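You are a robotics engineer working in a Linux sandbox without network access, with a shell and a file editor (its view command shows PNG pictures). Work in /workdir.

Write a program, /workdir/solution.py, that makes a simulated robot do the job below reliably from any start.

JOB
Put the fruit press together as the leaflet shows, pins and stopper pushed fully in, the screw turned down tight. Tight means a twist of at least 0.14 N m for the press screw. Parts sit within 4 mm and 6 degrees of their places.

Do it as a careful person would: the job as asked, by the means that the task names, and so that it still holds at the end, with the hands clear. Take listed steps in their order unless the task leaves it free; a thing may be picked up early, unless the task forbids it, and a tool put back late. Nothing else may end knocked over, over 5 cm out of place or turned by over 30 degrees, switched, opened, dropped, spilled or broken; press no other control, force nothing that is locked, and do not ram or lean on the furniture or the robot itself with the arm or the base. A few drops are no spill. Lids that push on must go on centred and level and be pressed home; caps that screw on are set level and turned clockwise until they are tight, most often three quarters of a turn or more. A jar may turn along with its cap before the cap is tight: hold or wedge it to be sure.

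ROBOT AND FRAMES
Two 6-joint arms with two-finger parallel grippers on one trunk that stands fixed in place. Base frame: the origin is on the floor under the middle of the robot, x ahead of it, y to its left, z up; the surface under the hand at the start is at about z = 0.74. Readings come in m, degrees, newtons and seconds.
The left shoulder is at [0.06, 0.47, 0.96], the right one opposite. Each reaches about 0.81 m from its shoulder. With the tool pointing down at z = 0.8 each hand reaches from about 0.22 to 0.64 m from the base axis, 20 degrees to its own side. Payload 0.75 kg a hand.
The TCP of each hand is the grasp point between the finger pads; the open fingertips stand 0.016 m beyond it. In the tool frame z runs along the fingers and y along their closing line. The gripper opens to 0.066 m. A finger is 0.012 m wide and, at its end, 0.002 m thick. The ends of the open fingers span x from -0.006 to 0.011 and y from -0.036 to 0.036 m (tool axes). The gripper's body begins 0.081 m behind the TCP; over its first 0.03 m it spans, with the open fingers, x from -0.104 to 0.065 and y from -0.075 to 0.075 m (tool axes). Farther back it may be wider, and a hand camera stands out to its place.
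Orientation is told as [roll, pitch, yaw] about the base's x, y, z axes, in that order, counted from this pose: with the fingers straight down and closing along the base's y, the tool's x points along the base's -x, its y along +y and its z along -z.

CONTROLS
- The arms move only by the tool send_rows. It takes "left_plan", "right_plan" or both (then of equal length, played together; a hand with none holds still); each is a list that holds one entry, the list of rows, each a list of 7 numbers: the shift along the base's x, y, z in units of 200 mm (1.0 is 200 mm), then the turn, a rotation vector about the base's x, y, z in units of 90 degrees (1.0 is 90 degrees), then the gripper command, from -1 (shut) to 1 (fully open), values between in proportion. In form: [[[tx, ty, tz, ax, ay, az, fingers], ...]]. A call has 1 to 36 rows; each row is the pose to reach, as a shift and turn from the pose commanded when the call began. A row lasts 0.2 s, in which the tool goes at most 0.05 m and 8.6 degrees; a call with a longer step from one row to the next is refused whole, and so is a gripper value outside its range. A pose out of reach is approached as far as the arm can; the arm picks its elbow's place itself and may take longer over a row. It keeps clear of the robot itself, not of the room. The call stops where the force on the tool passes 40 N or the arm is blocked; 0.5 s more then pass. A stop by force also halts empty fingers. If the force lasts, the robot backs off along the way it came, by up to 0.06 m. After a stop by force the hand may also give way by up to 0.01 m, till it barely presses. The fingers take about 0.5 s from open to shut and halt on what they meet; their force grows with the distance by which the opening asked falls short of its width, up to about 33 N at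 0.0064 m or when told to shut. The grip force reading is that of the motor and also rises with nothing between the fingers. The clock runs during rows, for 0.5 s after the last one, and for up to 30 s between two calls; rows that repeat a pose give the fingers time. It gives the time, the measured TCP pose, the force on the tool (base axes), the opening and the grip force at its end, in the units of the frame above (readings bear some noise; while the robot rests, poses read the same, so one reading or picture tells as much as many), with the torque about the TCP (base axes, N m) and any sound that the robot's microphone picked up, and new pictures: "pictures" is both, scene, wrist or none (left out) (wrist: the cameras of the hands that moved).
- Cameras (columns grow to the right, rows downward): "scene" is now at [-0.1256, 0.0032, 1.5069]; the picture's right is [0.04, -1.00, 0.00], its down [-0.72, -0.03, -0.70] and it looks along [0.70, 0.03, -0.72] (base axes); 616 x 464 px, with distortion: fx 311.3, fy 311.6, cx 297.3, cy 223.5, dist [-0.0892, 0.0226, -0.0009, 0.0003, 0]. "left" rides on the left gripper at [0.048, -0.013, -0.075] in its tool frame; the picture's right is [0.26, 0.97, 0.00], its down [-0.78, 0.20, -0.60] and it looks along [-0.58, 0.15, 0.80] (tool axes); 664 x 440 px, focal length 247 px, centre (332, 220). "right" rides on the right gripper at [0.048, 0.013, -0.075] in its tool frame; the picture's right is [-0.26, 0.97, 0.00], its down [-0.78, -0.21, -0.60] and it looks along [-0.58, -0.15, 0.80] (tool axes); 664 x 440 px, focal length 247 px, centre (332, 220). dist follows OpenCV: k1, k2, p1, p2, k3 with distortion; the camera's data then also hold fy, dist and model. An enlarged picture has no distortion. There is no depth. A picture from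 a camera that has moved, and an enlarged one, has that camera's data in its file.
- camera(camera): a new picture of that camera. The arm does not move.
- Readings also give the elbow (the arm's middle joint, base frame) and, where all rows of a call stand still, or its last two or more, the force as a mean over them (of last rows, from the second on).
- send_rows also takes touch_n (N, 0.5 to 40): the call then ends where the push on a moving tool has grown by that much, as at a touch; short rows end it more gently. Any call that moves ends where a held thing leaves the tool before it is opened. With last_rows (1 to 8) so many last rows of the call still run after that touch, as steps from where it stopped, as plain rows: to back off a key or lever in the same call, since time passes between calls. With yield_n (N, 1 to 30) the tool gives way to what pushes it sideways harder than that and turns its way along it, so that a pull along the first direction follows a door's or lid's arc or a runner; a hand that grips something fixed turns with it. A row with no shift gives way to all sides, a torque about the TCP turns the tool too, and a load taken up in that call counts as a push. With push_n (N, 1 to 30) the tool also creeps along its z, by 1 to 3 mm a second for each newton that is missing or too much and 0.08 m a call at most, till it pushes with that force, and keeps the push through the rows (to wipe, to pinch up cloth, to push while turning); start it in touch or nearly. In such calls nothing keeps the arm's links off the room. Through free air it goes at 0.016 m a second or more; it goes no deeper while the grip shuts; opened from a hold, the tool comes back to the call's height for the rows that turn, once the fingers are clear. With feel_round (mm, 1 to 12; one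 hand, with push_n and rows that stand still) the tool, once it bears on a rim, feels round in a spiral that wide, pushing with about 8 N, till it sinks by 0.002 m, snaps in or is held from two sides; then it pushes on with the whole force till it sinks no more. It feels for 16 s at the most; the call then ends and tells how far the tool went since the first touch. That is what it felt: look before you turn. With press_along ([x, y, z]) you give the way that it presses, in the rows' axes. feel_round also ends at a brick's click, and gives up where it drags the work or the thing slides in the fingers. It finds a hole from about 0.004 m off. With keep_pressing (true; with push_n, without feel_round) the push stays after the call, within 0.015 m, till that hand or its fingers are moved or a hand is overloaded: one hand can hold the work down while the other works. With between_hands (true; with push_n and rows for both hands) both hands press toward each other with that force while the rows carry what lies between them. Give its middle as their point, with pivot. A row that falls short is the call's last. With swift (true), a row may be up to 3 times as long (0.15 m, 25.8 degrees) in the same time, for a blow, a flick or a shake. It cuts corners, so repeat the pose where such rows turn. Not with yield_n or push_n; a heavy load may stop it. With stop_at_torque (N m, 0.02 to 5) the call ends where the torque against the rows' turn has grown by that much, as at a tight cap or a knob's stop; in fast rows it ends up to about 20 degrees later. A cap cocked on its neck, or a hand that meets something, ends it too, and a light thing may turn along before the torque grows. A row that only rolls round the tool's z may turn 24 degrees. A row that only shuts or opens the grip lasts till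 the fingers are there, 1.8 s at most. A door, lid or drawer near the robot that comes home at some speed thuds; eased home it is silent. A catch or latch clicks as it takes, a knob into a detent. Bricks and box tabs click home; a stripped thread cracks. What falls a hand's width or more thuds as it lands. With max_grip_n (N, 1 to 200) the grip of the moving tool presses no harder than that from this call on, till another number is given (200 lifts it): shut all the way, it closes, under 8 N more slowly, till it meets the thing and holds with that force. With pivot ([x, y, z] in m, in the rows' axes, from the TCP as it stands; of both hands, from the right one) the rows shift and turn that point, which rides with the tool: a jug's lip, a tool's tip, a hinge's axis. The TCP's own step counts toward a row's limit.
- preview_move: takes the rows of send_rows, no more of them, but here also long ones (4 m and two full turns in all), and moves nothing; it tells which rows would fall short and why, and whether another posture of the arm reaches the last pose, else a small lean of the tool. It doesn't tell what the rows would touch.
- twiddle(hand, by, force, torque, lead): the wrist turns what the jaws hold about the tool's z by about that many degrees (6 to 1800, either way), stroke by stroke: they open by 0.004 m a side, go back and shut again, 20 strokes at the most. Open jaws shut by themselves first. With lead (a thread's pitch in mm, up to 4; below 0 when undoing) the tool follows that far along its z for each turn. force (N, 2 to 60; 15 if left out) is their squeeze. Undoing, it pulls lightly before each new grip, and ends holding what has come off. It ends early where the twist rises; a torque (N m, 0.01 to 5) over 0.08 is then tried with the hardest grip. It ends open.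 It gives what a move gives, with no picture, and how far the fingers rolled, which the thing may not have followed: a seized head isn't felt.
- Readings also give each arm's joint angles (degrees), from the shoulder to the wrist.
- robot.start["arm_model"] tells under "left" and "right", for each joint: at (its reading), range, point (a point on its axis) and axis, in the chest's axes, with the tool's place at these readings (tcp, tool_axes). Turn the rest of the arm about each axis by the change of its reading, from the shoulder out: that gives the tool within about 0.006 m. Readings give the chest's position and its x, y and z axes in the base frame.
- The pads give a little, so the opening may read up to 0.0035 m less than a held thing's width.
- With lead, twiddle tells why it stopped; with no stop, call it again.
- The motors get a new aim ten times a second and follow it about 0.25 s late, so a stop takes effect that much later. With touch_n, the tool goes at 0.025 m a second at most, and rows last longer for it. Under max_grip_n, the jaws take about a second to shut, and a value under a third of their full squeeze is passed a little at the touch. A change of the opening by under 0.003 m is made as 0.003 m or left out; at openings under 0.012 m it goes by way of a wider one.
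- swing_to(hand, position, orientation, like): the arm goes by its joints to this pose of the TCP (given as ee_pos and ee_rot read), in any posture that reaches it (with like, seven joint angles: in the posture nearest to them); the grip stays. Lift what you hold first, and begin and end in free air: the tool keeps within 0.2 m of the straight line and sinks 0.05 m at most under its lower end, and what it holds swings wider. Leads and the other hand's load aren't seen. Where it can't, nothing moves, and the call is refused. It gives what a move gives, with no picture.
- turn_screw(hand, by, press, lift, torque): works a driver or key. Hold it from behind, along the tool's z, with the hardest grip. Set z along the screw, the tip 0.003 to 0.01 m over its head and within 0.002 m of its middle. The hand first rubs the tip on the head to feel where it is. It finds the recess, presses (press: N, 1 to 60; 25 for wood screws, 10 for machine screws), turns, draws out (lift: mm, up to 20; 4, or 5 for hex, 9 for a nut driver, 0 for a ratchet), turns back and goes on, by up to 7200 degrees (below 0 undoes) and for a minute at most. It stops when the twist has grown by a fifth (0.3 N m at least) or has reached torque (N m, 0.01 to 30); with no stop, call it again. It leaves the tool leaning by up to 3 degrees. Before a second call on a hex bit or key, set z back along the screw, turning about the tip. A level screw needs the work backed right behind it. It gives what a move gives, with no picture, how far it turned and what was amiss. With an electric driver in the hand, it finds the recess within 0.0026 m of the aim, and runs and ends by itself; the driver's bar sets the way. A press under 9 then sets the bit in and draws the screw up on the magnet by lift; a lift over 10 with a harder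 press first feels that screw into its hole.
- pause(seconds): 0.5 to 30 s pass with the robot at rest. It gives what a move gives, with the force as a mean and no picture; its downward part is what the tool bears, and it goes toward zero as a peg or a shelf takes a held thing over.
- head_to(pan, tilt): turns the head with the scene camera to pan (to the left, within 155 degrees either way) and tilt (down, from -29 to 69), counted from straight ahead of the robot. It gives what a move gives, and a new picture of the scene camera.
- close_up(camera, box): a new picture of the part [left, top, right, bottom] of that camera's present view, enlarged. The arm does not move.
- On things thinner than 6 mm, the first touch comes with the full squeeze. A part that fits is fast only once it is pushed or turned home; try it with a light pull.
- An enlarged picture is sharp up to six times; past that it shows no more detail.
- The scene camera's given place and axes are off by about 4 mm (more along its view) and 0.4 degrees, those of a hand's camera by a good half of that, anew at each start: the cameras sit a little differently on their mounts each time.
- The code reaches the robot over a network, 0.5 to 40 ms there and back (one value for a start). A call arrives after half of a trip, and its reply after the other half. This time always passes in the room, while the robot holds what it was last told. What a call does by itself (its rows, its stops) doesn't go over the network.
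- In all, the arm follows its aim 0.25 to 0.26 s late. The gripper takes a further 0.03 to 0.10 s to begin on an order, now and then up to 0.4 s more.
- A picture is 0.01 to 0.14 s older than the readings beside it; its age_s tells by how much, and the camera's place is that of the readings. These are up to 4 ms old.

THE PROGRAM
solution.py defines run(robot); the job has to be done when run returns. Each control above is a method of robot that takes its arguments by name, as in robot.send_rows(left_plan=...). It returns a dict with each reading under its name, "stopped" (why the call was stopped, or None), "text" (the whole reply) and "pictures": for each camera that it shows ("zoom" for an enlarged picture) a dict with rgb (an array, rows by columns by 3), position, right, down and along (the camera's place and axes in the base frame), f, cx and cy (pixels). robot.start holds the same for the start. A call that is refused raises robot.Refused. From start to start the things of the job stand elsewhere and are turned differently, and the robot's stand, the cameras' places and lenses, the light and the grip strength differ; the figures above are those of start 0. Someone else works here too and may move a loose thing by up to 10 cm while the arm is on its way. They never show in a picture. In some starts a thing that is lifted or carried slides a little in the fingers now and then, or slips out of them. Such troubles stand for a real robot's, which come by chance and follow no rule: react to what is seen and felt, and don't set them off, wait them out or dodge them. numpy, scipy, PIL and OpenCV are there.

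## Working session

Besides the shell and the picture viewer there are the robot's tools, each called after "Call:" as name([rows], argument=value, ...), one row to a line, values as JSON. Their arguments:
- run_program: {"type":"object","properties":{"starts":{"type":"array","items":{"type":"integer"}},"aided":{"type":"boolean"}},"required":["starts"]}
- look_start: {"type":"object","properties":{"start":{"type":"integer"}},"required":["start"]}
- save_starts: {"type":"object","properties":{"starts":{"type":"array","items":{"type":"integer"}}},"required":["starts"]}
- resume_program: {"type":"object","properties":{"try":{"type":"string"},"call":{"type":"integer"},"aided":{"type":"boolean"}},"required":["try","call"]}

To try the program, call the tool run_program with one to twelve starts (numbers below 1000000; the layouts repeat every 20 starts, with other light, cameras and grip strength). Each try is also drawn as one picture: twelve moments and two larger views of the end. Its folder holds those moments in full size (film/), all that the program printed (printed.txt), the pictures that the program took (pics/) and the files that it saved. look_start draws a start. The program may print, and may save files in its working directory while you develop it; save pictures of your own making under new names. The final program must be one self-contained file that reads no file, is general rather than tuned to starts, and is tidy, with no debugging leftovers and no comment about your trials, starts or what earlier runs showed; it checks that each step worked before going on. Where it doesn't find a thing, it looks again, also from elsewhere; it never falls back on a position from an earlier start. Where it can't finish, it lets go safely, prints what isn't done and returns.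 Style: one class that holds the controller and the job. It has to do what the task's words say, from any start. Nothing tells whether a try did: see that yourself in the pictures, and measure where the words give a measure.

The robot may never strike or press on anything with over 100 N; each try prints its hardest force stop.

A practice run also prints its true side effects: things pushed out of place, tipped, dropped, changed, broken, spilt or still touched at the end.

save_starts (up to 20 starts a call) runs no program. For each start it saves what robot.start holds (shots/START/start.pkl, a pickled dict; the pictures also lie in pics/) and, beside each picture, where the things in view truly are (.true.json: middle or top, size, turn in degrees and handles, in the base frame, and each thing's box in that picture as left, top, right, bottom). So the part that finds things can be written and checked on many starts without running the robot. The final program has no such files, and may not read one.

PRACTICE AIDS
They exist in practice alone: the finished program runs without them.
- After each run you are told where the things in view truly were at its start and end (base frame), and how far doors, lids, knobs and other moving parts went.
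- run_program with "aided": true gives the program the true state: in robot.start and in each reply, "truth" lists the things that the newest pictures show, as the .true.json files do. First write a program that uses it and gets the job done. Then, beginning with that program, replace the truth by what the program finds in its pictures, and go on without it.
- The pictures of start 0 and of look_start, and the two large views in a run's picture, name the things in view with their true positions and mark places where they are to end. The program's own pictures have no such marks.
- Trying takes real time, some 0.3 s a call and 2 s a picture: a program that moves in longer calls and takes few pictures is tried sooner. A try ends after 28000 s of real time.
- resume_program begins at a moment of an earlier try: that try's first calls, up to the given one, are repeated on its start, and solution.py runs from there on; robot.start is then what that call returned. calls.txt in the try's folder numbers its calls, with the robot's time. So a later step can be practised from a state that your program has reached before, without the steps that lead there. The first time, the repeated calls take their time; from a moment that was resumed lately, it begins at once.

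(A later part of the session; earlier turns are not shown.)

```bash
cd /workdir; cat src/f_handling.py
```

```text
    # ------------------------------------------------------------ choosing grasps

    def strain(self, hand, pose, hull, obstacles):
        """How awkward a pose of the hand is: zero with room and reach to spare, infinite with none."""
        joints = self.joints_for(hand, pose)
        if joints is None or joints[2] < 26:
            return np.inf
        room = self.arm_room(hand, joints, hull, obstacles)
        spare = np.array([(66 - joints[1]) / 7, (joints[2] - 22) / 32, (joints[4] - 6) / 16,
                          (168 - abs(joints[3:]).max()) / 20, (room + 0.0005) / 0.006])
        return np.maximum(1 / spare - 1, 0).sum() if spare.min() > 0 else np.inf

    def leaned(self, hand, pose, degrees):
        """The tool turned about its point so that the wrist comes nearer to the shoulder."""
        axis = unit(np.cross(pose[:3, 2], pose[:3, 3] - SHOULDER[hand]))
        return twisted(pose, np.r_[0, 0, 0, np.radians(degrees) * axis])

    def way_to_take(self, hand, name, grasp, obstacles):
        """The least awkward pose for this grasp on the part where it is."""
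        hull, options = self.hull(hand, grasp.opening), []
        for yaw in TURNS[kind_of(name)]:
            pose = self.pose[name] @ at(yaw=yaw) @ grasp.pose
            for lean in (0, 3, 6):
                tool = self.leaned(hand, pose, lean)
                options.append(Record(cost=self.strain(hand, tool, hull, obstacles) + lean / 6, yaw=yaw,
                                      tool=inverse(self.pose[name]) @ tool))
                if options[-1].cost < 0.5 + lean / 6:
                    break
        return min(options, key=lambda option: option.cost)

    def way_to_leave(self, hand, name, tool, width, place, obstacles):
        """The least awkward turn of the part in its place, and depth for letting go, with the tool so on the part."""
        hull, options = self.hull(hand, width + 0.004), []
        for yaw in place.turns or TURNS[kind_of(name)]:
            mouth = shifted(place.pose @ at(yaw=yaw), -place.depth * place.axis)
            before = self.strain(hand, shifted(mouth, -(place.lead + 0.015) * place.axis) @ tool, hull, obstacles) / 2
            for depth in np.unique(np.minimum(place.least + np.array([0, 3, 6, 12]) * MM, place.most)):
                cost = before + (place.most - depth) / 0.02
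                if cost < np.inf:
                    cost += self.strain(hand, shifted(mouth, depth * place.axis) @ tool, hull, obstacles)
                options.append(Record(cost=cost, mouth=mouth, depth=depth))
        for option in sorted(options, key=lambda option: option.cost):
            stages = np.arange(-place.lead - 0.025, option.depth, 0.008)
            if option.cost == np.inf or all(self.room(carry(shifted(option.mouth, depth * place.axis) @ tool, hull),
                                                      obstacles) > 0 for depth in stages):
                return option
        return Record(cost=np.inf)

    def around_place(self, name, place, ignore=()):
        """The solids that the hand has to keep clear of when it leaves a part in its place."""
        return self.solids([thing for thing in self.things()
                            if thing not in (name, *ignore) and kind_of(thing) != place.snug])

    def plan(self, name, place, hands=SIDE, ignore=()):
        """The least awkward hand and grasp for bringing a part to a place; one that was tried before counts as worse."""
        best, kind = Record(cost=np.inf), kind_of(name)
        here = self.solids([thing for thing in self.things() if thing not in ignore])
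        there = self.around_place(name, place, ignore)
        choice = GRASPS[kind] + RESCUES.get(kind, []) * (name in self.strayed)
        for hand, (index, grasp) in product(hands, enumerate(choice)):
            cost = grasp.bother + self.tried[name, hand, index]
            if cost < best.cost:
                take = self.way_to_take(hand, name, grasp, here)
                cost += take.cost
            if cost < best.cost:
                cost += self.way_to_leave(hand, name, grasp.pose, grasp.width, place, there).cost
            if cost < best.cost:
                best = Record(cost=cost, hand=hand, grasp=grasp, index=index, take=take)
        return best

    def way_out(self, hand, pose, width):
        """A shift that takes the open fingers clear of what lies between them."""
        hull, obstacles, options = self.hull(hand, width), self.obstacles(hand), []
        for angle in range(-90, 91, 15):
            shift = -0.04 * pose[:3, :3] @ turn('y', angle)[:, 2]
            if shift[2] > -0.003:
                costs = [self.strain(hand, shifted(pose, share * shift), hull, obstacles) for share in (0.2, 0.5, 1)]
                options.append((np.minimum(costs, 50).sum() + abs(angle) / 200 - 10 * shift[2], shift))
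        return min(options, key=lambda option: option[0])[1]

    # ------------------------------------------------------------ taking and placing

    def sight(self, hand, name, body=None, doubt=None, around=(), slides=()):
        """Look at a part with the hand's and the scene's camera, and fit the hand and the body that bears the part.

        The body may be well off its known pose, or have slid down by so much. Tells whether the part was seen.
        """
        body, doubt = (name, self.looseness(name)) if body is None else (body, doubt)
        views = [self.look(hand), self.look('scene', np.concatenate([self.bounds(name), *around]))]
        result = self.fit(views, {hand: self.hand_spread(hand), body: doubt})
        first, options = self.pose[body], []
        for slide, scale in ((0, 1), (0, 4), *product(slides, [2])):
            self.put(body, shifted(first, -slide * UP))
            trial = self.fit(views, {body: scale * doubt}, self.visible(body))
            options.append((trial.evidence - 1.5 - 0.04 * trial.shown, self.pose[body]) if options
                           else (trial.evidence, first))
        self.put(body, max(options, key=lambda option: option[0])[1])
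        if self.pose[body] is not first:
            result = self.fit(views, {hand: self.hand_spread(hand), body: doubt}, hunt=False)
        if result.overall > 0.45:
            self.learn(hand, result)
        self.last_sight = result
        return result.share[name] > 0.45

    def slack(self, hand, scale):
        """The twists by which the held part may be off its known pose in the fingers."""
        self.pose[f'{hand} grip'] = self.pose[hand]
        return spread(scale * np.array([1, 0.4, 1]), scale * np.array([1, 1.5, 0.7]), self.pose[hand][:3, :3])

    def sight_load(self, hand, scale=1.0, around=()):
        """Find how the held part sits in the fingers; it may have slid or swung there."""
        name = self.arms[hand].holds
        if not self.grips(hand):
            raise RuntimeError(f'the {name} has slipped out of the fingers')
        if not self.sight(hand, name, f'{hand} grip', self.slack(hand, scale), around, (0.004, 0.008, 0.012, 0.017)):
            held, pads = self.pose[name], self.pose[hand] @ at(z=8)
            guesses = [shifted(pads @ at(pitch=swing) @ inverse(pads) @ held, -slide * UP)
                       for swing in range(-70, 71, 7) for slide in (0, 0.007)]
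            self.strayed.add(name)
            views = [self.look(hand), self.look('scene', self.bounds(name), 0.06)]
            if self.review(views, name, guesses).overall < 0.5:
                self.put(name, held)
                raise RuntimeError(f'the {name} is not seen in the fingers')

    def grips(self, hand):
        """Whether the fingers still stand as far apart as on the part that they took."""
        arm = self.arms[hand]
        return arm.holds is not None and arm.width > max(arm.held_width - 0.006, 0.001)

    def grip(self, name, plan):
        """Shut the fingers on a part; where that fails, they open and draw back."""
        if plan.cost == np.inf:
            raise RuntimeError(f'no grasp serves for the {name}')
        hand, grasp, arm = plan.hand, plan.grasp, self.arms[plan.hand]
        self.park(OTHER[hand])
        shift = self.way_out(hand, self.pose[name] @ plan.take.tool, grasp.opening)
        arm.grip = grasp.opening
        self.travel(hand, shifted(self.pose[name] @ plan.take.tool, shift))
        if not self.sight(hand, name):
            self.lost.add(name)
            raise RuntimeError(f'the {name} is not where it was')
        self.tried[name, hand, plan.index] += 1
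        tool = self.pose[name] @ plan.take.tool
        self.glide(hand, tool, push=STILL if name in self.strayed else None)
        self.settle(hand, hand, tool, tool[:3, 2], 0.0015, 3)
        if gap(self.pose[hand], tool)[0] > 4:
            self.set_fingers(hand, max(grasp.width + 0.005, 0.0125))
            self.glide(hand, tool, 0.003, STILL)
        if gap(self.pose[hand], tool)[0] < 6:
            self.set_fingers(hand, 0)
            if max(grasp.width - 0.006, 0.001) < arm.width < grasp.width + 0.003:
                self.hold(hand, name, self.pose[name] @ at(yaw=plan.take.yaw) @ grasp.pose)
                return
            self.set_fingers(hand, grasp.opening)
        self.glide(hand, shifted(self.pose[hand], shift), push=STILL)
        self.lost.add(name)
        raise RuntimeError(f'the fingers have missed the {name}')

    def take(self, name, plan):
        self.grip(name, plan)
        if not self.lift(plan.hand):
            self.let_go(plan.hand)
            self.lost.add(name)
            raise RuntimeError(f'the {name} has not come along')
        self.sight_load(plan.hand, 2)

    def hold(self, hand, name, meant):
        """Let a part ride on the hand, squared up between the fingers as the grasp was meant."""
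        tool, arm = self.pose[hand], self.arms[hand]
        squared = twisted(meant, np.r_[tool[:3, 1] * ((tool[:3, 3] - meant[:3, 3]) @ tool[:3, 1]),
                                       np.cross(meant[:3, 1], tool[:3, 1])])
        self.put(name, squared @ inverse(meant) @ self.pose[name])
        self.parent[name], arm.holds, arm.held_width, arm.way_back = f'{hand} grip', name, arm.width, UP
        self.strayed.discard(name)

    def rub(self, hand, pose, axis, radius, force):
        """Lead the held part once round a small circle about a pose, rocking it and pushing it along the axis."""
        across = np.linalg.svd(axis[None])[2][1:]
        angles = np.linspace(0, 2.4 * np.pi, int(10 + 3 * radius / MM))
        twists = [radius * np.r_[(np.cos(angle), np.sin(angle)) @ across, 6 * np.sin(2.3 * angle) * axis] for angle in angles]
        self.trace(hand, [self.tool_for(hand, twisted(pose, twist)) for twist in twists + [np.zeros(6)]], force * axis)

    def slide(self, hand, origin, axis, goal, force=0):
        """Lead the held part along a line, to so far from its origin; where it binds, rub it and push harder.

        Returns how far it has got.
        """
        name, stalls = self.arms[hand].holds, 0
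        reached = (self.pose[name] - origin)[:3, 3] @ axis
        while reached < goal - 0.0016 and stalls < 5 and self.grips(hand):
            step = min(goal - reached, 0.004 if stalls else np.clip(reached, 0.009, 0.02))
            pose, push = shifted(origin, (reached + step) * axis), force + (0, 1, 2.5, 4, 6)[stalls]
            if stalls < 2:
                self.glide(hand, self.tool_for(hand, pose), 0.004, push * axis)
            else:
                self.rub(hand, pose, axis, 0.0015, push)
            before, reached = reached, (self.pose[name] - origin)[:3, 3] @ axis
            stalls = stalls + 1 if reached - before < step / 2 else 0
            self.say('slid', stalls, twist_between(origin, self.pose[name]))
        return reached

    def lift(self, hand, way=UP):
        """Draw the held part out of what it stands in. Tells whether it came."""
        name = self.arms[hand].holds
        points, obstacles = self.bounds(name), self.obstacles(hand)
        length = next((length for length in np.arange(0.025, 0.11, 0.005)
                       if self.room(points + length * way, obstacles) > 0.012), 0.03)
        return self.slide(hand, self.pose[name], way, length, 1.5 * way[2]) > length - 0.012 and self.grips(hand)

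    def let_go(self, hand):
        """Open the fingers as far as there is room for them, and draw back. In a narrow place they open gently."""
        arm = self.arms[hand]
        obstacles = self.obstacles(hand, [arm.holds])
        widths = np.clip(arm.width + np.array([24, 18, 13, 9, 6, 3.5]) * MM, 0.0125, OPEN)
        opening = next((width for width in widths
                        if self.room(carry(self.pose[hand], self.hull(hand, width)), obstacles) > 0.004), widths[-1])
        if arm.holds:
            self.parent[arm.holds], arm.holds = None, None
        if opening < arm.width + 0.005:
            self.set_fingers(hand, opening - 0.0035)
        self.set_fingers(hand, opening)
        self.glide(hand, shifted(self.pose[hand], self.way_out(hand, self.pose[hand], opening)), 0.006, STILL)

    def tool_for(self, hand, pose):
        """The pose of the tool that brings its load to this pose."""
        return pose @ inverse(self.pose[self.arms[hand].holds]) @ self.pose[hand]

    def insert(self, hand, place):
        """Lead the held part into its place, far enough for letting go. Returns the pose that it should sink to."""
        arm, axis = self.arms[hand], place.axis
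        name = arm.holds
        leave = self.way_to_leave(hand, name, inverse(self.pose[name]) @ self.pose[hand], arm.width, place,
                                  self.around_place(name, place))
        self.say('leave', leave.cost, leave.depth)
        if leave.cost == np.inf:
            raise RuntimeError(f'the {name} cannot be put in as it is held')
        around, entered = [carry(leave.mouth, self.shape[name].skin)], min(0.003, leave.depth - 0.0015)

        def depth():
            return (self.pose[name] - leave.mouth)[:3, 3] @ axis

        def pose_at(depth):
            return shifted(leave.mouth, depth * axis)

        self.travel(hand, self.tool_for(hand, pose_at(-place.lead - 0.025)))
        arm.way_back = -axis
        self.sight_load(hand, 1, around)
        for attempt in range(6):
            if attempt:
                self.slide(hand, leave.mouth, -axis, 0.009 - entered, 1)
            self.glide(hand, self.tool_for(hand, pose_at(entered - 0.007)), push=STILL if attempt else None)
            self.sight_load(hand, 0.5, around)
            ok = self.settle(hand, name, pose_at(entered - 0.006), axis, place.play, 3)
            self.say('settled', ok, twist_between(leave.mouth, self.pose[name]))
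            inside = pose_at(min(entered + 0.001, leave.depth))
            for force in (0, 1):
                if depth() < entered:
                    self.glide(hand, self.tool_for(hand, inside), 0.003, force * axis)
                    self.say('pressed', twist_between(leave.mouth, self.pose[name]))
            for radius in (1.2, 2.4, 3.6)[:attempt + 2]:
                if depth() < entered and self.grips(hand):
                    self.rub(hand, inside, axis, radius * MM, 1.5)
                    self.say('rubbed', twist_between(leave.mouth, self.pose[name]))
            if depth() < entered:
                continue
            if self.slide(hand, leave.mouth, axis, leave.depth) > leave.depth + 0.0015 < place.depth - 0.0015:
                self.glide(hand, self.tool_for(hand, pose_at(leave.depth + 0.0005)), 0.002, STILL)
            self.sight_load(hand, 0.7, around)
            self.say('in', leave.depth * 1000, twist_between(leave.mouth, self.pose[name]))
            if depth() > min(leave.depth - 0.0025, place.least + 0.002) and gap(leave.mouth, self.pose[name])[1] < 3:
                return pose_at(place.depth)
        raise RuntimeError(f'the {name} does not go in')

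    def homed(self, name, place):
        """The pose in its place that is nearest to how a part is turned now."""
        pose = self.pose[name]
        return twisted(pose, np.r_[(place.pose - pose)[:3, 3], np.cross(pose[:3, 2], place.pose[:3, 2])])

    def push_home(self, hand, place):
        """Push the held part along its axis, harder as long as it is not seen to be fully in."""
        name = self.arms[hand].holds
        for force in (5, 8, 11):
            goal = shifted(self.homed(name, place), 0.0005 * place.axis - 0.0007 * UP)
            self.glide(hand, self.tool_for(hand, goal), 0.001, force * place.axis)
            self.sight(hand, name, f'{hand} grip', self.slack(hand, 1))
            self.say('pushed', force, twist_between(self.homed(name, place), self.pose[name]))
            if (place.pose - self.pose[name])[:3, 3] @ place.axis < 0.001:
                break

    def set_down(self, hand, spot):
        """Put the held part on the table."""
        arm = self.arms[hand]
        name = arm.holds
        pose = self.way_to_leave(hand, name, inverse(self.pose[name]) @ self.pose[hand], arm.width, spot,
                                 self.around_place(name, spot)).mouth
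        self.travel(hand, self.tool_for(hand, shifted(pose, 0.025 * UP)))
        if name not in self.lost:
            self.sight_load(hand)
        self.glide(hand, self.tool_for(hand, shifted(pose, 0.004 * UP)), push=STILL)
        self.glide(hand, self.tool_for(hand, pose), 0.002, -1.5 * UP)
        self.set_fingers(hand, max(arm.width + 0.006, 0.0125))
        self.let_go(hand)
        self.strayed.add(name)

    def leave(self, hand, place):
        """Leave the held part in a place."""
        name = self.arms[hand].holds
        if place.depth == 0:
            self.set_down(hand, place)
            return
        home = self.insert(hand, place)
        if place.axis @ UP > -0.5:
            self.push_home(hand, place)
        self.let_go(hand)
        self.put(name, home)
        self.strayed.discard(name)
        place.pose = home

    def fingertip(self, point, axes):
        """The pose of the tool that has its shut fingertips at a point."""
        return pose_of(point, axes) @ at(*-FINGERTIP)

    def way_to_poke(self, name, goal, points, way, snug):
        """The least awkward hand and tool poses for pushing a part at a point, the given way, to a goal."""
        around = self.solids([thing for thing in self.things() if thing != name and kind_of(thing) != snug])
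        now, then = ((pose @ self.shape[name].frames, self.shape[name].sizes) for pose in (self.pose[name], goal))
        options = []
        choice = product(points, SIDE, range(-60, 61, 20), range(15, 76, 10), (0, 180))
        for index, (point, hand, swing, tilt, roll) in enumerate(choice):
            tool = self.fingertip(point, tool_axes(bearing(point - SHOULDER[hand]) + swing, tilt, roll))
            if self.joints_for(hand, tool) is not None:
                hull = self.hull(hand, 0)
                back = next((length for length in np.arange(0.004, 0.04, 0.002)
                             if self.room(carry(tool, hull) - length * way, now) > 0.0035), np.inf)
                if back < np.inf:
                    ahead = next((length for length in np.arange(-back, 0.04, 0.0005)
                                  if self.room(carry(tool, hull) + length * way, then) < 0), 0.04)
                    start, end = shifted(tool, -back * way), shifted(tool, ahead * way)
                    cost = sum(self.strain(hand, pose, hull, around) for pose in (start, end, shifted(start, 0.025 * UP)))
                    cost += back / 0.004 + 0.3 * (roll == 180) + 5 * (ahead == 0.04) + 2 * self.tried[name, index]
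                    cost += (point[2] - min(other[2] for other in points)) / 0.004
                    options.append(Record(cost=cost, hand=hand, index=index, start=start, end=end))
        return min(options, key=lambda option: option.cost, default=Record(cost=np.inf))

    def poke(self, name, goal, points, way, force=0, snug=''):
        """Push a part at a point with the shut fingertips, the given way, to a goal. Returns the hand that did it."""
        plan = self.way_to_poke(name, goal, points, way, snug)
        self.say('poke', name, plan.cost, *((plan.hand, plan.start[:3, 2], gap(plan.start, plan.end)[0]) if plan.cost < np.inf else ()))
        if plan.cost == np.inf:
            raise RuntimeError(f'no finger gets to the {name}')
        hand = plan.hand
        self.tried[name, plan.index] += 1
        self.park(OTHER[hand])
        self.arms[hand].grip = 0
        self.travel(hand, shifted(plan.start, 0.025 * UP))
        self.sight(hand, name)
        self.glide(hand, plan.start, 0.006)
        self.settle(hand, hand, plan.start, way, 0.0015, 2)
        self.glide(hand, plan.end, 0.002, force * way)
        self.say('poked', twist_between(plan.end, self.pose[hand]))
        self.glide(hand, shifted(self.pose[hand], -0.007 * way), 0.004, STILL)
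        self.glide(hand, shifted(self.pose[hand], 0.03 * UP))
        self.put(name, goal)
        return hand
```

```bash
cd /workdir; cat src/g_job.py; cat harness.py; cat build.sh; cat tmp/sol_full.py
```

```text
    # ------------------------------------------------------------ the job

    def say(self, *words):
        pass

    def slots(self):
        return [seat(self.pose['base'] @ at(yaw=yaw) @ at(STAVE_RADIUS, 0, SLOT_FLOOR), 12, 4, 0.75)
                for yaw in (22.5, 67.5, 157.5, 112.5, -67.5, -22.5, -112.5, -157.5)]

    def places(self):
        base = self.pose['base']
        ahead, shoulder, top = base[:3, 0], SLOT_FLOOR + STAVE_SHOULDER, SLOT_FLOOR + STAVE_TOP
        return {
            'wide hoop': seat(base @ at(z=PLATFORM), shoulder - PLATFORM, -10, 1, lead=top - shoulder, most=-10, snug='stave'),
            'narrow hoop': seat(base @ at(z=shoulder), top - shoulder, 6, 1, most=6, snug='stave'),
            'plunger': seat(base @ at(z=PLATFORM), top - PLATFORM, 91, 1.2),
            'cap': seat(base @ at(z=159), 12, 9, 1.2),
            'yoke': seat(base @ at(z=SOCKET_FLOOR, yaw=90), 50, 50, 0.75),
            'pin 0': seat(base @ PIN_HOLES[0] @ at(z=12), 24, 24, 0.75, ahead),
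            'pin 1': seat(base @ PIN_HOLES[1] @ at(z=12), 24, 24, 0.75, ahead),
            'screw': seat(pose_of(carry(self.pose['yoke'], 0.1884 * UP[None])[0], base[:3, :3]), 36, 35, 1.5, turns=[yaw + half for half in (0, 180) for yaw in (15, 30, 45, 60)]),
            'stopper': seat(base @ SPOUT @ at(z=12), 24, 24, 1, ahead),
        }

    def choose_stave(self, slot, later):
        """The stave for this slot that leaves the easiest ones for the later slots, whose costs are given."""
        waiting, options = [name for name in later if name not in self.done], []
        for name in waiting:
            rest = np.array([later[other] for other in waiting if other != name], ndmin=2)
            cost = -999 if self.has_entered(name, slot) else min(self.plan(name, slot, ['left']).cost, 99)
            options.append((cost + rest[linear_sum_assignment(rest)].sum(), name))
        return min(options)[1]

    def set_staves(self):
        """Fill the open slots. A stave that has fallen over is first stood in the rack again."""
        staves = [name for name in HOLDERS if kind_of(name) == 'stave' and name not in self.done]
        slots = [slot for slot in self.slots() if all(gap(slot.pose, place.pose)[0] > 8 for place in self.done.values())]
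        for name in staves:
            if self.pose[name][2, 2] < 0.9:
                self.move(name, min(self.berths(name), key=lambda berth: self.plan(name, berth).cost))
        costs = {name: [min(self.plan(name, slot, ['left'], staves).cost, 99) for slot in slots] for name in staves}
        for index, slot in enumerate(slots):
            self.bring(self.choose_stave(slot, {name: row[index + 1:] for name, row in costs.items()}), slot)

    def straighten(self):
        """See that all staves stand upright; one that leans in its slot is pushed up."""
        staves = {name: slot for name, slot in self.done.items() if kind_of(name) == 'stave'}
        for _ in range(10):
            self.clear_view()
            views = [self.look('scene', self.bounds(*staves))]
            for name, slot in list(staves.items()) * 2:
                self.review(views, name, postures('stave', slot.pose))
            leans = {name: np.degrees(self.pose[name][:3, 2] @ slot.pose[:3, 0]) for name, slot in staves.items()}
            self.say('leans', np.array(list(leans.values())))
            name = max(leans, key=lambda name: abs(leans[name]))
            if abs(leans[name]) < 3:
                return
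            side, home = np.sign(leans[name]), staves[name].pose
            faces = [(1.7 - y * y / 125 if side > 0 else -6.8, y, STAVE_TOP + z)
                     for y, z in ((0, -8), (16, -3), (-16, -3), (14, 2), (-14, 2))]
            self.poke(name, home @ at(pitch=side), carry(self.pose[name], np.array(faces) * MM), -side * home[:3, 0])
        raise RuntimeError('the staves do not stand upright')

    def crank_tool(self, azimuth):
        """The pose of the left hand that has its fingertips in the way of the screw's bar at this azimuth."""
        hub = carry(self.pose['screw'], BAR_HEIGHT * MM * UP[None])[0]
        heading = bearing(hub - SHOULDER['left'])
        heading += 0.25 * wrapped(azimuth - heading - 180)
        return self.fingertip(hub + turn('z', azimuth) @ (CRANK, 0, -0.007), tool_axes(heading, 57))

    def sweep(self, start, end, force=0):
        """Lead the fingertips clockwise round the screw. Returns the azimuth that they get to."""
        azimuths = np.linspace(start, end, int((start - end) / 7) + 4)[1:].tolist() + [end] * 3 * (force > 3)
        self.trace('left', map(self.crank_tool, azimuths), force * turn('z', end - 90)[:, 0])
        tip = carry(self.pose['left'], FINGERTIP[None] * MM)[0]
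        return end + wrapped(bearing(tip - self.pose['screw'][:3, 3]) - end)

    def sight_screw(self):
        """Find how the yoke leans and how the screw stands in it."""
        views = [self.look('left'), self.look('scene', self.bounds('screw', 'yoke'))]
        self.put('yoke', self.done['yoke'].pose)
        result = self.locate_hand('left', views, {'yoke': spread((1.3, 0.8, 0.5), (0.3, 1.5, 0.3))})
        share = self.review(views, 'screw', postures('screw', self.pose['screw'])).overall
        p, y = (inverse(self.pose['base']) @ self.pose[n] for n in ('screw', 'yoke'))
        self.say('screw %.2f %.2f' % (result.overall, share), p[:3, 3] * 1e3, bearing(p[:3, 1]) % 180, 'yoke', y[:3, 3] * 1e3, np.degrees(y[0, 2]))
        if share < 0.4:
            raise RuntimeError('the screw is not seen in the yoke')

    def to_go(self):
        """By about how many degrees the screw has to be turned until it bears on the cap."""
        return (self.pose['screw'][2, 3] - TABLE - (CAP_TOP + 1) * MM) / LEAD * 360

    def stroke(self):
        """Push the bar round by half a turn, harder where it resists. Tells whether it stood the hardest push."""
        facing = bearing(SHOULDER['left'] - self.pose['screw'][:3, 3])
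        bar, end = facing + wrapped(bearing(self.pose['screw'][:3, 1]) - facing, 180), facing - 107
        self.travel('left', shifted(self.crank_tool(bar + 35), 0.035 * UP))
        self.sight_screw()
        bar += wrapped(bearing(self.pose['screw'][:3, 1]) - bar, 180)
        self.glide('left', self.crank_tool(bar + 35))
        finger, force = self.sweep(bar + 35, np.clip(bar + 100 - self.to_go(), end, bar + 20)), 2
        while finger > end + 5 and force <= TIGHTENING_FORCE:
            before, finger = finger, self.sweep(finger, finger - (10 if force < 3 else 2), force)
            self.say('step', force, finger, self.arms['left'].force)
            force = force + 2 if before - finger < 3 else max(force - 2, 2) if before - finger > 8 else force
        turned = finger - 12 - bar
        self.put('screw', self.pose['screw'] @ at(z=turned / 360 * LEAD / MM, yaw=turned))
        self.glide('left', self.crank_tool(finger + 10), push=STILL)
        self.glide('left', shifted(self.pose['left'], 0.035 * UP))
        return force > TIGHTENING_FORCE

    def tighten(self):
        """Turn the screw down by its bar with the shut fingertips until it is on the cap and gives way no more."""
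        self.park('right')
        self.parent['screw'], self.arms['left'].grip = 'yoke', 0
        for _ in range(16):
            if self.stroke():
                self.sight_screw()
                if self.to_go() < 70:
                    self.tight = True
                    return
        raise RuntimeError('the screw does not get tight')

    def stand_yoke_up(self):
        """Cranking leaves the yoke leaning in its sockets; a push at a leg brings it upright."""
        home = self.done['yoke'].pose
        for _ in range(4):
            self.clear_view()
            views = [self.look('scene', self.bounds('screw', 'yoke', 'base'))]
            self.review(views, 'yoke', [home @ at(z=25) @ at(roll=lean) @ at(z=-25) for lean in (0, 1.8, -1.8)])
            off = carry(inverse(home) @ self.pose['yoke'], np.array([(0, 0, 0.212)]))[0, 1]
            self.say('yoke off', off * 1e3)
            if abs(off) < 0.002:
                return
            points = carry(self.pose['yoke'], np.array([(leg, np.sign(off) * 7, 190) for leg in (-98, 98)]) * MM)
            self.poke('yoke', home, points, -np.sign(off) * home[:3, 1])

    def is_free(self, name, pose, berth):
        """Whether no other thing comes so near to a part at this pose, the table and its holder aside."""
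        holder = HOLDERS.get(name, [None])[0] if pose[2, 2] > 0.9 else None
        around = self.solids([thing for thing in self.others(name) if thing != holder])
        return distances(carry(pose, self.shape[name].skin), *around).min() > berth

    def berths(self, name):
        """The free places in the holder that a stave, the yoke or the screw came in."""
        kind = kind_of(name)
        depth, least = {'stave': (11.6, 6), 'yoke': (41.8, 41), 'screw': (42, 41)}.get(kind, (0, 0))
        poses = [self.pose[holder] @ pose for other, (holder, pose) in HOLDERS.items() if kind_of(other) == kind]
        return [seat(pose, depth, least, 0.75, turns=(0, 180)) for pose in poses
                if depth and self.is_free(name, pose, 0.008)]

    def spots(self, name, stances):
        """Free places for putting a part down: its berths, then the table between the two arms."""
        yield from self.berths(name)
        for y, x, stance in product((0, 60, -60, 120, -120, 180, -180, 260, -260), (340, 280, 400), stances):
            pose = at(x, y, TABLE / MM) @ stance
            if self.is_free(name, pose, 0.03):
                yield seat(pose, 0, 0, 2)

    def restage(self, name, place):
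        """Move a part to a spot from where one grasp serves to bring it to its place."""
        known, options = self.pose[name], []
        self.strayed.add(name)
        stances = [stance for stance in STEADY[kind_of(name)] if abs(stance[1, 2]) < 0.01 and stance[2, 2] > -0.9]
        for spot in self.spots(name, stances):
            self.put(name, spot.pose)
            second = self.plan(name, place).cost
            self.put(name, known)
            first = self.plan(name, spot) if second < 30 else Record(cost=np.inf)
            options.append((first.cost + second, first, spot))
            self.say('spot', spot.pose[:3, 3], spot.pose[:3, 2], first.cost, second)
            if min(option[0] for option in options) < 10 + len(options):
                break
        _, first, spot = min(options, key=lambda option: option[0], default=(0, Record(cost=np.inf), None))
        self.take(name, first)
        self.leave(first.hand, spot)
        if not self.sight(first.hand, name):
            self.lost.add(name)
            raise RuntimeError(f'the {name} has not stayed where it was put')

    def move(self, name, place):
        """Take a part to a place and leave it there. Returns the hand that did it."""
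        plan = self.plan(name, place)
        if plan.cost > 30:
            self.restage(name, place)
            plan = self.plan(name, place)
        if plan.cost < np.inf:
            self.say('>>', name, plan.hand, plan.cost, plan.grasp.pose[:3, 3] * 1e3, plan.grasp.pose[:3, 2], plan.grasp.bother)
        self.take(name, plan)
        self.leave(plan.hand, place)
        self.tried[name, plan.hand, plan.index] -= 1
        return plan.hand

    def has_entered(self, name, place):
        """Whether a part stands in the way that leads into its place."""
        short, aside, lean = self.shortfall(name, place)
        return aside < 5 and lean < 12 and -3 < short < (place.depth + place.lead) / MM - 2

    def shortfall(self, name, place):
        """How far a part is short of its place and how far beside it, in millimetres, and by how much it leans."""
        miss = (place.pose - self.pose[name])[:3, 3] / MM
        lean = np.degrees(np.linalg.norm(np.cross(place.pose[:3, 2], self.pose[name][:3, 2])))
        return miss @ place.axis, np.linalg.norm(np.cross(miss, place.axis)), lean

    def push_in(self, name, place, force):
        """Push a part that is short of its place: a pin is gripped for that, others are pressed down from above."""
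        if place.axis @ UP > -0.5:
            plan = self.plan(name, place)
            self.say('regrip', name, plan.cost)
            self.grip(name, plan)
            self.push_home(plan.hand, place)
            self.let_go(plan.hand)
            self.tried[name, plan.hand, plan.index] -= 0.9
            return plan.hand
        skin = self.bounds(name)
        top = skin[skin[:, 2] > skin[:, 2].max() - 0.002]
        points = top[::len(top) // 6 + 1] if 'hoop' in name else [top.mean(axis=0)]
        return self.poke(name, self.homed(name, place), points, -UP, force, place.snug)

    def press_in(self, name, place, hand):
        """See that a part sits in its place, with the help of a hand that is near it, and push it there if need be."""
        level = place.axis @ UP > -0.5
        for force in (2, 4, 7, 10, None):
            if level:
                self.clear_view()
                views = [self.look('scene', self.bounds(name))]
                self.put(name, self.homed(name, place))
            else:
                views = [self.look(hand), self.look('scene', self.bounds(name))]
                self.locate_hand(hand, views, {name: self.looseness(name)})
            stages = np.arange(0, place.depth + place.lead + 0.004, 0.005)
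            guesses = postures(kind_of(name), self.pose[name])
            share = self.review(views, name, guesses + [shifted(guesses[0], -out * place.axis) for out in stages]).overall
            short, aside, lean = self.shortfall(name, place)
            self.say('<< seat', name, 'share %.2f short %.1f aside %.1f lean %.1f' % (share, short, aside, lean))
            if share < 0.4 or aside > 8:
                self.lost.add(name)
                raise RuntimeError(f'the {name} is not seen in its place')
            if short < (1.8 if level and force else 2.8):
                return
            if force:
                hand = self.push_in(name, place, force)
        raise RuntimeError(f'the {name} does not go fully in')

    def bring(self, name, place):
        """Bring a part into its place. One that has got there half way is taken anew if it can be, else pushed on."""
        if self.has_entered(name, place) and (self.shortfall(name, place)[0] < 2 or self.plan(name, place).cost > 30):
            place.pose, hand = self.homed(name, place), 'left'
        else:
            hand = self.move(name, place)
        self.press_in(name, place, hand)
        self.done[name] = place
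        self.mark(name)

    def build(self):
        """Do the job. After a mishap, take stock and go on from what is there."""
        for attempt in range(ATTEMPTS):
            try:
                self.prepare(attempt)
                self.assemble()
                if not self.undone():
                    print('The press is put together.')
                    return
            except (RuntimeError, self.robot.Refused) as mishap:
                print(f'Mishap: {mishap}.')
                self.mark('mishap')
        for step in (self.free_hands, self.free_hands, self.clear_view):
            with suppress(RuntimeError, self.robot.Refused):
                step()
        print('Not done:', ', '.join(self.undone()) or 'the last check')

    def assemble(self):
        """Go through the leaflet's steps that are not done yet."""
        self.set_staves()
        for name in STEPS:
            if name not in self.done:
                self.take_stock()
                if name in ('wide hoop', 'narrow hoop', 'plunger'):
                    self.straighten()
                self.bring(name, self.places()[name])
        if not self.tight:
            self.tighten()
            self.mark('tight')
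        self.stand_yoke_up()
        for name in ('pin 0', 'pin 1'):
            self.press_in(name, self.done[name], self.push_in(name, self.done[name], 0))
        if 'stopper' not in self.done:
            self.bring('stopper', self.places()['stopper'])
        self.take_stock()

    def put_away(self, hand):
        """Put down what the hand holds at the first spot that it can get it to, at worst just as it hangs."""
        arm = self.arms[hand]
        name = arm.holds
        if self.lift(hand, arm.way_back):
            with suppress(RuntimeError):
                self.lost.add(name)
                self.sight_load(hand, 2)
                self.lost.discard(name)
        if not self.grips(hand) or self.room(self.bounds(name), self.obstacles(hand)) < -0.003:
            self.let_go(hand)
        else:
            stances = [stance for stance in STEADY[kind_of(name)] if abs(stance[1, 2]) < 0.01]
            hanging = [rested(kind_of(name), at(yaw=yaw) @ self.pose[name]) for yaw in (0, 45, -45)]
            tool = inverse(self.pose[name]) @ self.pose[hand]
            for spot in chain(self.spots(name, stances), self.spots(name, hanging)):
                if spot.depth and (name in self.lost or self.tried[name] > 1):
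                    continue
                if self.way_to_leave(hand, name, tool, arm.width, spot, self.around_place(name, spot)).cost < 30:
                    self.tried[name] += 1
                    self.leave(hand, spot)
                    break
            else:
                raise RuntimeError(f'there is no spot for the {name}')
        self.lost.add(name)

    def free_hands(self):
        for hand, arm in self.arms.items():
            if arm.holds:
                self.put_away(hand)

    def prepare(self, attempt):
        """Get to know the table and the hands, unless that is done; then make sure of where everything is."""
        if not self.ready:
            for hand in SIDE:
                self.wake(hand)
            self.survey(attempt)
            for hand in SIDE:
                self.calibrate(hand)
                self.park(hand)
            self.ready = True
        self.free_hands()
        self.take_stock()
        self.mark('ready')

    def undone(self):
        return [name for name in PARTS if name not in self.done] + ['tightening the screw'] * (not self.tight)

"""practice harness: logs calls, draws fits, saves state"""
import sys,os,pickle,time,traceback
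sys.path.insert(0,'/workdir')
import press
from press import *
from dv import overlay
from PIL import Image
np.set_printoptions(precision=2,suppress=True,linewidth=200)
S6=np.array([1e3]*3+[57.3]*3)
class Rob:
    def __init__(s,r,n=0): s.r=r; s.n=n; s.start=r.start; s.Refused=r.Refused; s.last=r.start; s.truth={}; s.log=[]; s.moves=[]
    def __getattr__(s,k):
        f=getattr(s.r,k)
        def g(**kw):
            r=f(**kw); s.n+=1
            if 'left_ee_pos' in r:
                s.last=r
                if r['stopped']: print('#',s.n,'STOP',r['stopped'])
                for l in r['text'].split('\n'):
                    if any(w in l for w in('sound','heard','click','thud','crack','short','slip')): print('#',s.n,l[:150])
            if 'truth' in r: s.truth=r['truth']
            s.log.append((s.n,k,r.get('text')))
            return r
        return g
class Dev(PressBuilder):
    draw=True
    def fit(s,views,free,names=None,hunt=True):
        top=sys._getframe(1).f_code.co_name not in('search','review')
        if top and s.draw: pre=pickle.dumps((s.pose,s.parent,free,names,hunt,[(v.camera,v.f,v.centre,v.n) for v in views]))
        r=PressBuilder.fit(s,views,free,names,hunt)
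        if top and s.draw:
            os.makedirs('fits',exist_ok=True); s.k=getattr(s,'k',0)+1
            open(f'fits/{views[-1].n:04d}_{s.k}.pkl','wb').write(pre)
            for v in views: Image.fromarray(overlay(s,v,names)).save(f'fits/{v.n:04d}.jpg',quality=88)
        return r
    def review(s,views,name,guesses,*a):
        r=PressBuilder.review(s,views,name,guesses,*a)
        if s.draw:
            os.makedirs('fits',exist_ok=True)
            for v in views: Image.fromarray(overlay(s,v)).save(f'fits/{v.n:04d}.jpg',quality=88)
        return r
    def say(s,*w): print(s.robot.n,*[(x*S6).round(1) if isinstance(x,np.ndarray) and x.shape==(6,) else (round(x,3) if isinstance(x,float) else x) for x in w])
    def follow(s,hand,path,*a,**k):
        arm=s.arms[hand]; q0=arm.joints; tr=arm.trim.copy(); r=PressBuilder.follow(s,hand,path,*a,**k)
        s.robot.moves.append(dict(n=s.robot.n,hand=hand,q0=q0,path=np.array(path),q=arm.joints,trim=tr,holds=arm.holds,free=(a[0] if a else k.get('push')) is None,force=arm.force)); return r
    def sight(s,hand,name,*a,**k):
        h0=s.pose[hand]; p0=s.pose[name]
        ok=PressBuilder.sight(s,hand,name,*a,**k); r=s.last_sight
        s.say('  sight',name,'all %.2f part %.2f/%d'%(r.overall,r.share[name],r.amount[name]),'hand',twist_between(h0,s.pose[hand]),'part',twist_between(p0,s.pose[name]),'w %.1f'%(s.arms[hand].width*1e3)); return ok
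    def view_of(s,c,p):
        v=PressBuilder.view_of(s,c,p); v.n=s.robot.n; return v
    def truth(s,name):
        """truth of the thing nearest to the model's, against the model (both relative to the base)"""
        T=s.robot.truth
        if isinstance(T,dict): T=T.get('things',[])
        if not T: return
        off=s.pose['base'][:3,3]-(.585,.05,.74); sk=SHAPES[kind_of(name)].skin
        mid=carry(s.pose[name],((sk.min(0)+sk.max(0))/2)[None])[0]-off
        t=min(T,key=lambda t:np.linalg.norm(np.array(t['centre'])-mid))
        print('   TRUTH',name,t['name'],(np.array(t['centre'])*1e3).round(1),t['yaw'],t['tilt'],'model',(mid*1e3).round(1))
    def mark(s,tag):
        d={k:v for k,v in s.__dict__.items() if k!='robot'}
        pickle.dump((d,s.robot.n,s.robot.start),open(f'state_{s.robot.n}.pkl','wb')); print('== MARK',tag,s.robot.n,'t',s.robot.last['time_s'])
def fresh(robot): return Dev(Rob(robot))
def resume(robot,run,n):
    import glob
    d,n,start=pickle.load(open(glob.glob(f'/workdir/runs/{run:03d}_*/state_{n}.pkl')[0] if isinstance(run,int) else f'/workdir/runs/{run}/state_{n}.pkl','rb'))
    b=Dev.__new__(Dev); b.__dict__.update(d); b.robot=Rob(robot,n); b.robot.start=start
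    for name in b.things(): b.shape[name]=SHAPES[kind_of(name)]
    for k,v in dict(tried=Counter(),lost=set(),strayed=set(),ready=True,tight=False).items(): b.__dict__.setdefault(k,v)
    b.parent["leaflet"]="rack"
    if int(str(run)[:3])<42:
        for n in ('pin 0','pin 1','stopper'):
            b.pose[n]=b.pose[n]@at(z=35)
            if not isinstance(b.done,list) and n in b.done: b.done[n].pose=b.done[n].pose@at(z=35)
    if isinstance(b.done,list): b.done={n:(b.places()[n] if n in b.places() else b.slots()[k]) for k,n in enumerate(b.done)}
    for n,p in b.places().items():
        if n not in b.done and b.shortfall(n,p)[1]<6 and abs(b.shortfall(n,p)[0])<6: b.done[n]=p
    for h,a in b.arms.items():
        for f in (1,-1): b.shape[f'{h} finger {f}']=finger_shape(f)
        if h+' grip' not in b.pose: b.add(h+' grip',None,b.pose[h],h)
        a.__dict__.setdefault('adrift',False); a.__dict__.setdefault("way_back",UP); a.__dict__.setdefault('held_width',a.width)
        if a.trim.ndim>1: a.trim=a.trim[0]*.3
    return b
def finish(b): pickle.dump(b.robot.log,open('log.pkl','wb')); pickle.dump(b.robot.moves,open('moves.pkl','wb'))
cat src/*.py > press.py
import sys; sys.path.insert(0,'/workdir')
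from harness import *
def run(robot):
    b=fresh(robot)
    try: b.build()
    except Exception: traceback.print_exc(limit=-3); b.mark('fail')
    finish(b); print('\n'*1500)
```

```bash
cd /workdir; cat rv.py st.py ed.py sm.sh r.sh dv.py; ls runs | tail -40 | tr '\n' ' '; nproc; free -g
```

```text
"""re-do a recorded fit offline: b,views,free,names=redo(run,n)"""
from st import *
from dv import *
import glob,json,re
def picfile(run,n):
    k=0
    for l in open(f'/workdir/runs/{run}/calls.txt'): pass
def pics(run):
    """call number -> picture file"""
    log=pickle.load(open(f'/workdir/runs/{run}/log.pkl','rb')); fs=sorted(glob.glob(f'/workdir/runs/{run}/pics/*.png')); 
    fs=[f for f in fs if int(os.path.basename(f).split('_')[0])>0]; fs.sort(key=lambda f:int(os.path.basename(f).split('_')[0]))
    ns=[n for n,k,t in log if k in('camera','close_up','head_to')]
    return dict(zip(ns,fs))
def view(b,run,n,cam=None):
    f=pics(run)[n]; d=json.load(open(f[:-3]+'json')); d['rgb']=np.array(Image.open(f).convert('RGB'))
    v=b.view_of(cam or {'zoom':'scene'}.get(f[:-4].split('_')[-1],f[:-4].split('_')[-1]),d); v.n=n; return v
def redo(run,n,which=0):
    fs=sorted(glob.glob(f'/workdir/runs/{run}/fits/{n:04d}_*.pkl'),key=lambda f:int(f[:-4].split('_')[-1]))
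    st=sorted(int(f[:-4].split('_')[-1]) for f in glob.glob(f'/workdir/runs/{run}/state_*.pkl'))
    b=load(run,max([s for s in st if s<=n] or st[:1]))
    b.pose,b.parent,free,names,hunt,vs=pickle.load(open(fs[which],'rb'))
    return b,[view(b,run,v[3],v[0]) for v in vs],free,names
"""offline: load a marked state"""
import sys; sys.path.insert(0,'/workdir')
from harness import *
class R: start=None; Refused=Exception
def load(run,n):
    b=resume(R(),run,n); b.draw=False; return b
def show(b,names=None):
    for n in names or b.things():
        p=b.pose[n]; print(n,(p[:3,3]*1e3).round(1),'yaw %.1f'%bearing(p[:3,0]),'z',p[:3,2].round(3))
def sub(path, old, new, count=1):
    path='/workdir/src/'+[f for f in __import__('os').listdir('/workdir/src') if f.startswith(path)][0]
    s=open(path).read()
    assert s.count(old)>=1, (path, old[:70])
    open(path,'w').write(s.replace(old,new,count))
def fn(path, name, new):
    """replace a whole method / function"""
    import re
    path='/workdir/src/'+[f for f in __import__('os').listdir('/workdir/src') if f.startswith(path)][0]
    s=open(path).read()
    m=re.search(r'^( *)def '+name+r'\(',s,re.M); assert m,(path,name)
    ind=len(m.group(1)); lines=s[m.start():].split('\n'); k=1
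    while k<len(lines) and (not lines[k].strip() or len(lines[k])-len(lines[k].lstrip())>ind): k+=1
    while not lines[k-1].strip(): k-=1
    rest='\n'.join(lines[k:])
    new=new.strip('\n')
    open(path,'w').write(s[:m.start()]+(new+'\n'+rest if new else rest.lstrip('\n')))
# summary of a batch: sh sm.sh 037
for d in /workdir/runs/$1_*; do echo "== $(basename $d) $(grep -c 'MARK' $d/printed.txt) marks, last: $(grep MARK $d/printed.txt | tail -1)"; grep -E "Mishap|STOP|Not done|put together|Error|^# |poke [a-z]|recognise|stock" $d/printed.txt | cut -c1-${2:-130} | head -${3:-12}; done
# run a scratch script from tmp/ with /workdir importable
python -c "import sys; sys.path.insert(0,'/workdir'); sys.argv=sys.argv[1:]; exec(compile(open(sys.argv[0]).read(),sys.argv[0],'exec'))" "$@"
"""offline helpers"""
import pickle, glob, json, time
from press import *
from PIL import Image
np.set_printoptions(precision=2,suppress=True,linewidth=200)
def overlay(b,view,names=None,sc=1):
    im=cv2.resize((255*(view.rgb/255.)**.75).astype(np.uint8),None,fx=sc,fy=sc,interpolation=cv2.INTER_CUBIC)
    s=b.samples(view,names or b.things())
    for u in s.where: cv2.circle(im,tuple((((u+.5)*sc-.5)*16).astype(int)),13,(0,255,0),-1,cv2.LINE_AA,4)
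    return im
def sheet(ims,cols=2,out='/workdir/tmp/m.png',sc=1):
    ims=[cv2.resize(i,None,fx=sc,fy=sc,interpolation=cv2.INTER_AREA) for i in ims]
    w=max(i.shape[1] for i in ims);h=max(i.shape[0] for i in ims); o=np.zeros((h*((len(ims)+cols-1)//cols),w*cols,3),np.uint8)
    for j,i in enumerate(ims): o[(j//cols)*h:(j//cols)*h+i.shape[0],(j%cols)*w:(j%cols)*w+i.shape[1]]=i
    Image.fromarray(o).save(out)
def true_world(b,layout):
    Z=740
    b.add('base',SHAPES['base'],at(585,50,Z)); b.add('rack',SHAPES['rack'],at(630,345,Z))
    for k,p in enumerate(POCKETS): b.add(f'stave {k}',SHAPES['stave'],b.pose['rack']@p)
    b.add('stand',SHAPES['stand'],at(565,-385,Z)); b.add('yoke',SHAPES['yoke'],at(565,-385,Z+4))
    b.add('block',SHAPES['block'],at(685.3,-165,Z)); b.add('screw',SHAPES['screw'],at(685.3,-165,Z+4))
    b.add('cradle',SHAPES['cradle'],at(591.7,-255,Z)); b.add('leaflet',SHAPES['leaflet'],b.pose['rack'])
    for n,s,p in zip(('pin 0','pin 1','stopper'),('pin','pin','stopper'),PIN_SEATS): b.add(n,SHAPES[s],b.pose['cradle']@p)
    for f in glob.glob(f'/workdir/shots/{layout%20}/pics/*.true.json'):
      for t in json.load(open(f))['things']:
        n={'wide black hoop':'wide hoop','narrow bright hoop':'narrow hoop','press plunger':'plunger','thrust cap':'cap'}.get(t['name'])
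        if n: b.add(n,SHAPES[n],at(1000*t['centre'][0],1000*t['centre'][1],Z))
028_start0 029_start0 030_start0 031_start0 032_start0 033_start0 034_start0 035_start0 036_start21 036_start23 036_start24 036_start25 036_start26 036_start27 037_start28 037_start29 037_start30 037_start31 037_start34 037_start36 038_start40 038_start41 038_start43 038_start44 039_start41 039_start43 039_start44 040_start41 040_start43 040_start44 041_start41 041_start43 041_start44 042_start45 042_start46 042_start47 042_start49 042_start51 042_start52 043_start45 2
               total        used        free      shared  buff/cache   available
Mem:               3           0           3           0           0           3
Swap:              0           0           0
```

```bash
cd /workdir; python3 - <<'E'
import glob,re
for f in sorted(glob.glob('runs/0[34]*/printed.txt')):
    if int(f[5:8])<37: continue
    for l in open(f):
        m=re.match(r'(\d+)\s+sight (.*?) all (\S+) part (\S+) hand \[(.*?)\] part \[(.*?)\]',l)
        if m:
            p=[float(x) for x in m.group(6).split()]
            if p[2]<-3: print(f[5:-12],m.group(1),m.group(2),m.group(4),p)
E
```

```text
038_start43 278 stave 2 0.70/123 [-6.7, 6.3, -8.8, 2.2, 2.5, -1.2]
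038_start43 860 cap 0.73/32 [3.5, -0.3, -3.5, -0.7, 2.5, 0.2]
038_start43 1168 screw 0.67/128 [5.7, -0.1, -3.5, 0.5, -0.8, 0.5]
040_start41 285 screw 0.58/48 [-1.6, 0.6, -11.7, 0.7, 0.3, 1.2]
042_start45 225 stave 0 0.66/84 [2.4, 0.8, -3.2, 0.7, 0.4, -0.1]
042_start45 391 plunger 0.72/124 [2.5, 0.4, -4.8, 0.2, -0.8, 0.0]
042_start46 236 stave 0 0.69/95 [5.9, -1.2, -5.5, -0.3, -3.0, -1.2]
042_start46 619 plunger 0.17/130 [-0.9, 5.4, -16.6, 1.5, 0.2, -0.2]
042_start52 167 stave 7 0.90/100 [0.0, 0.4, -3.2, -0.1, -0.1, 0.1]
```

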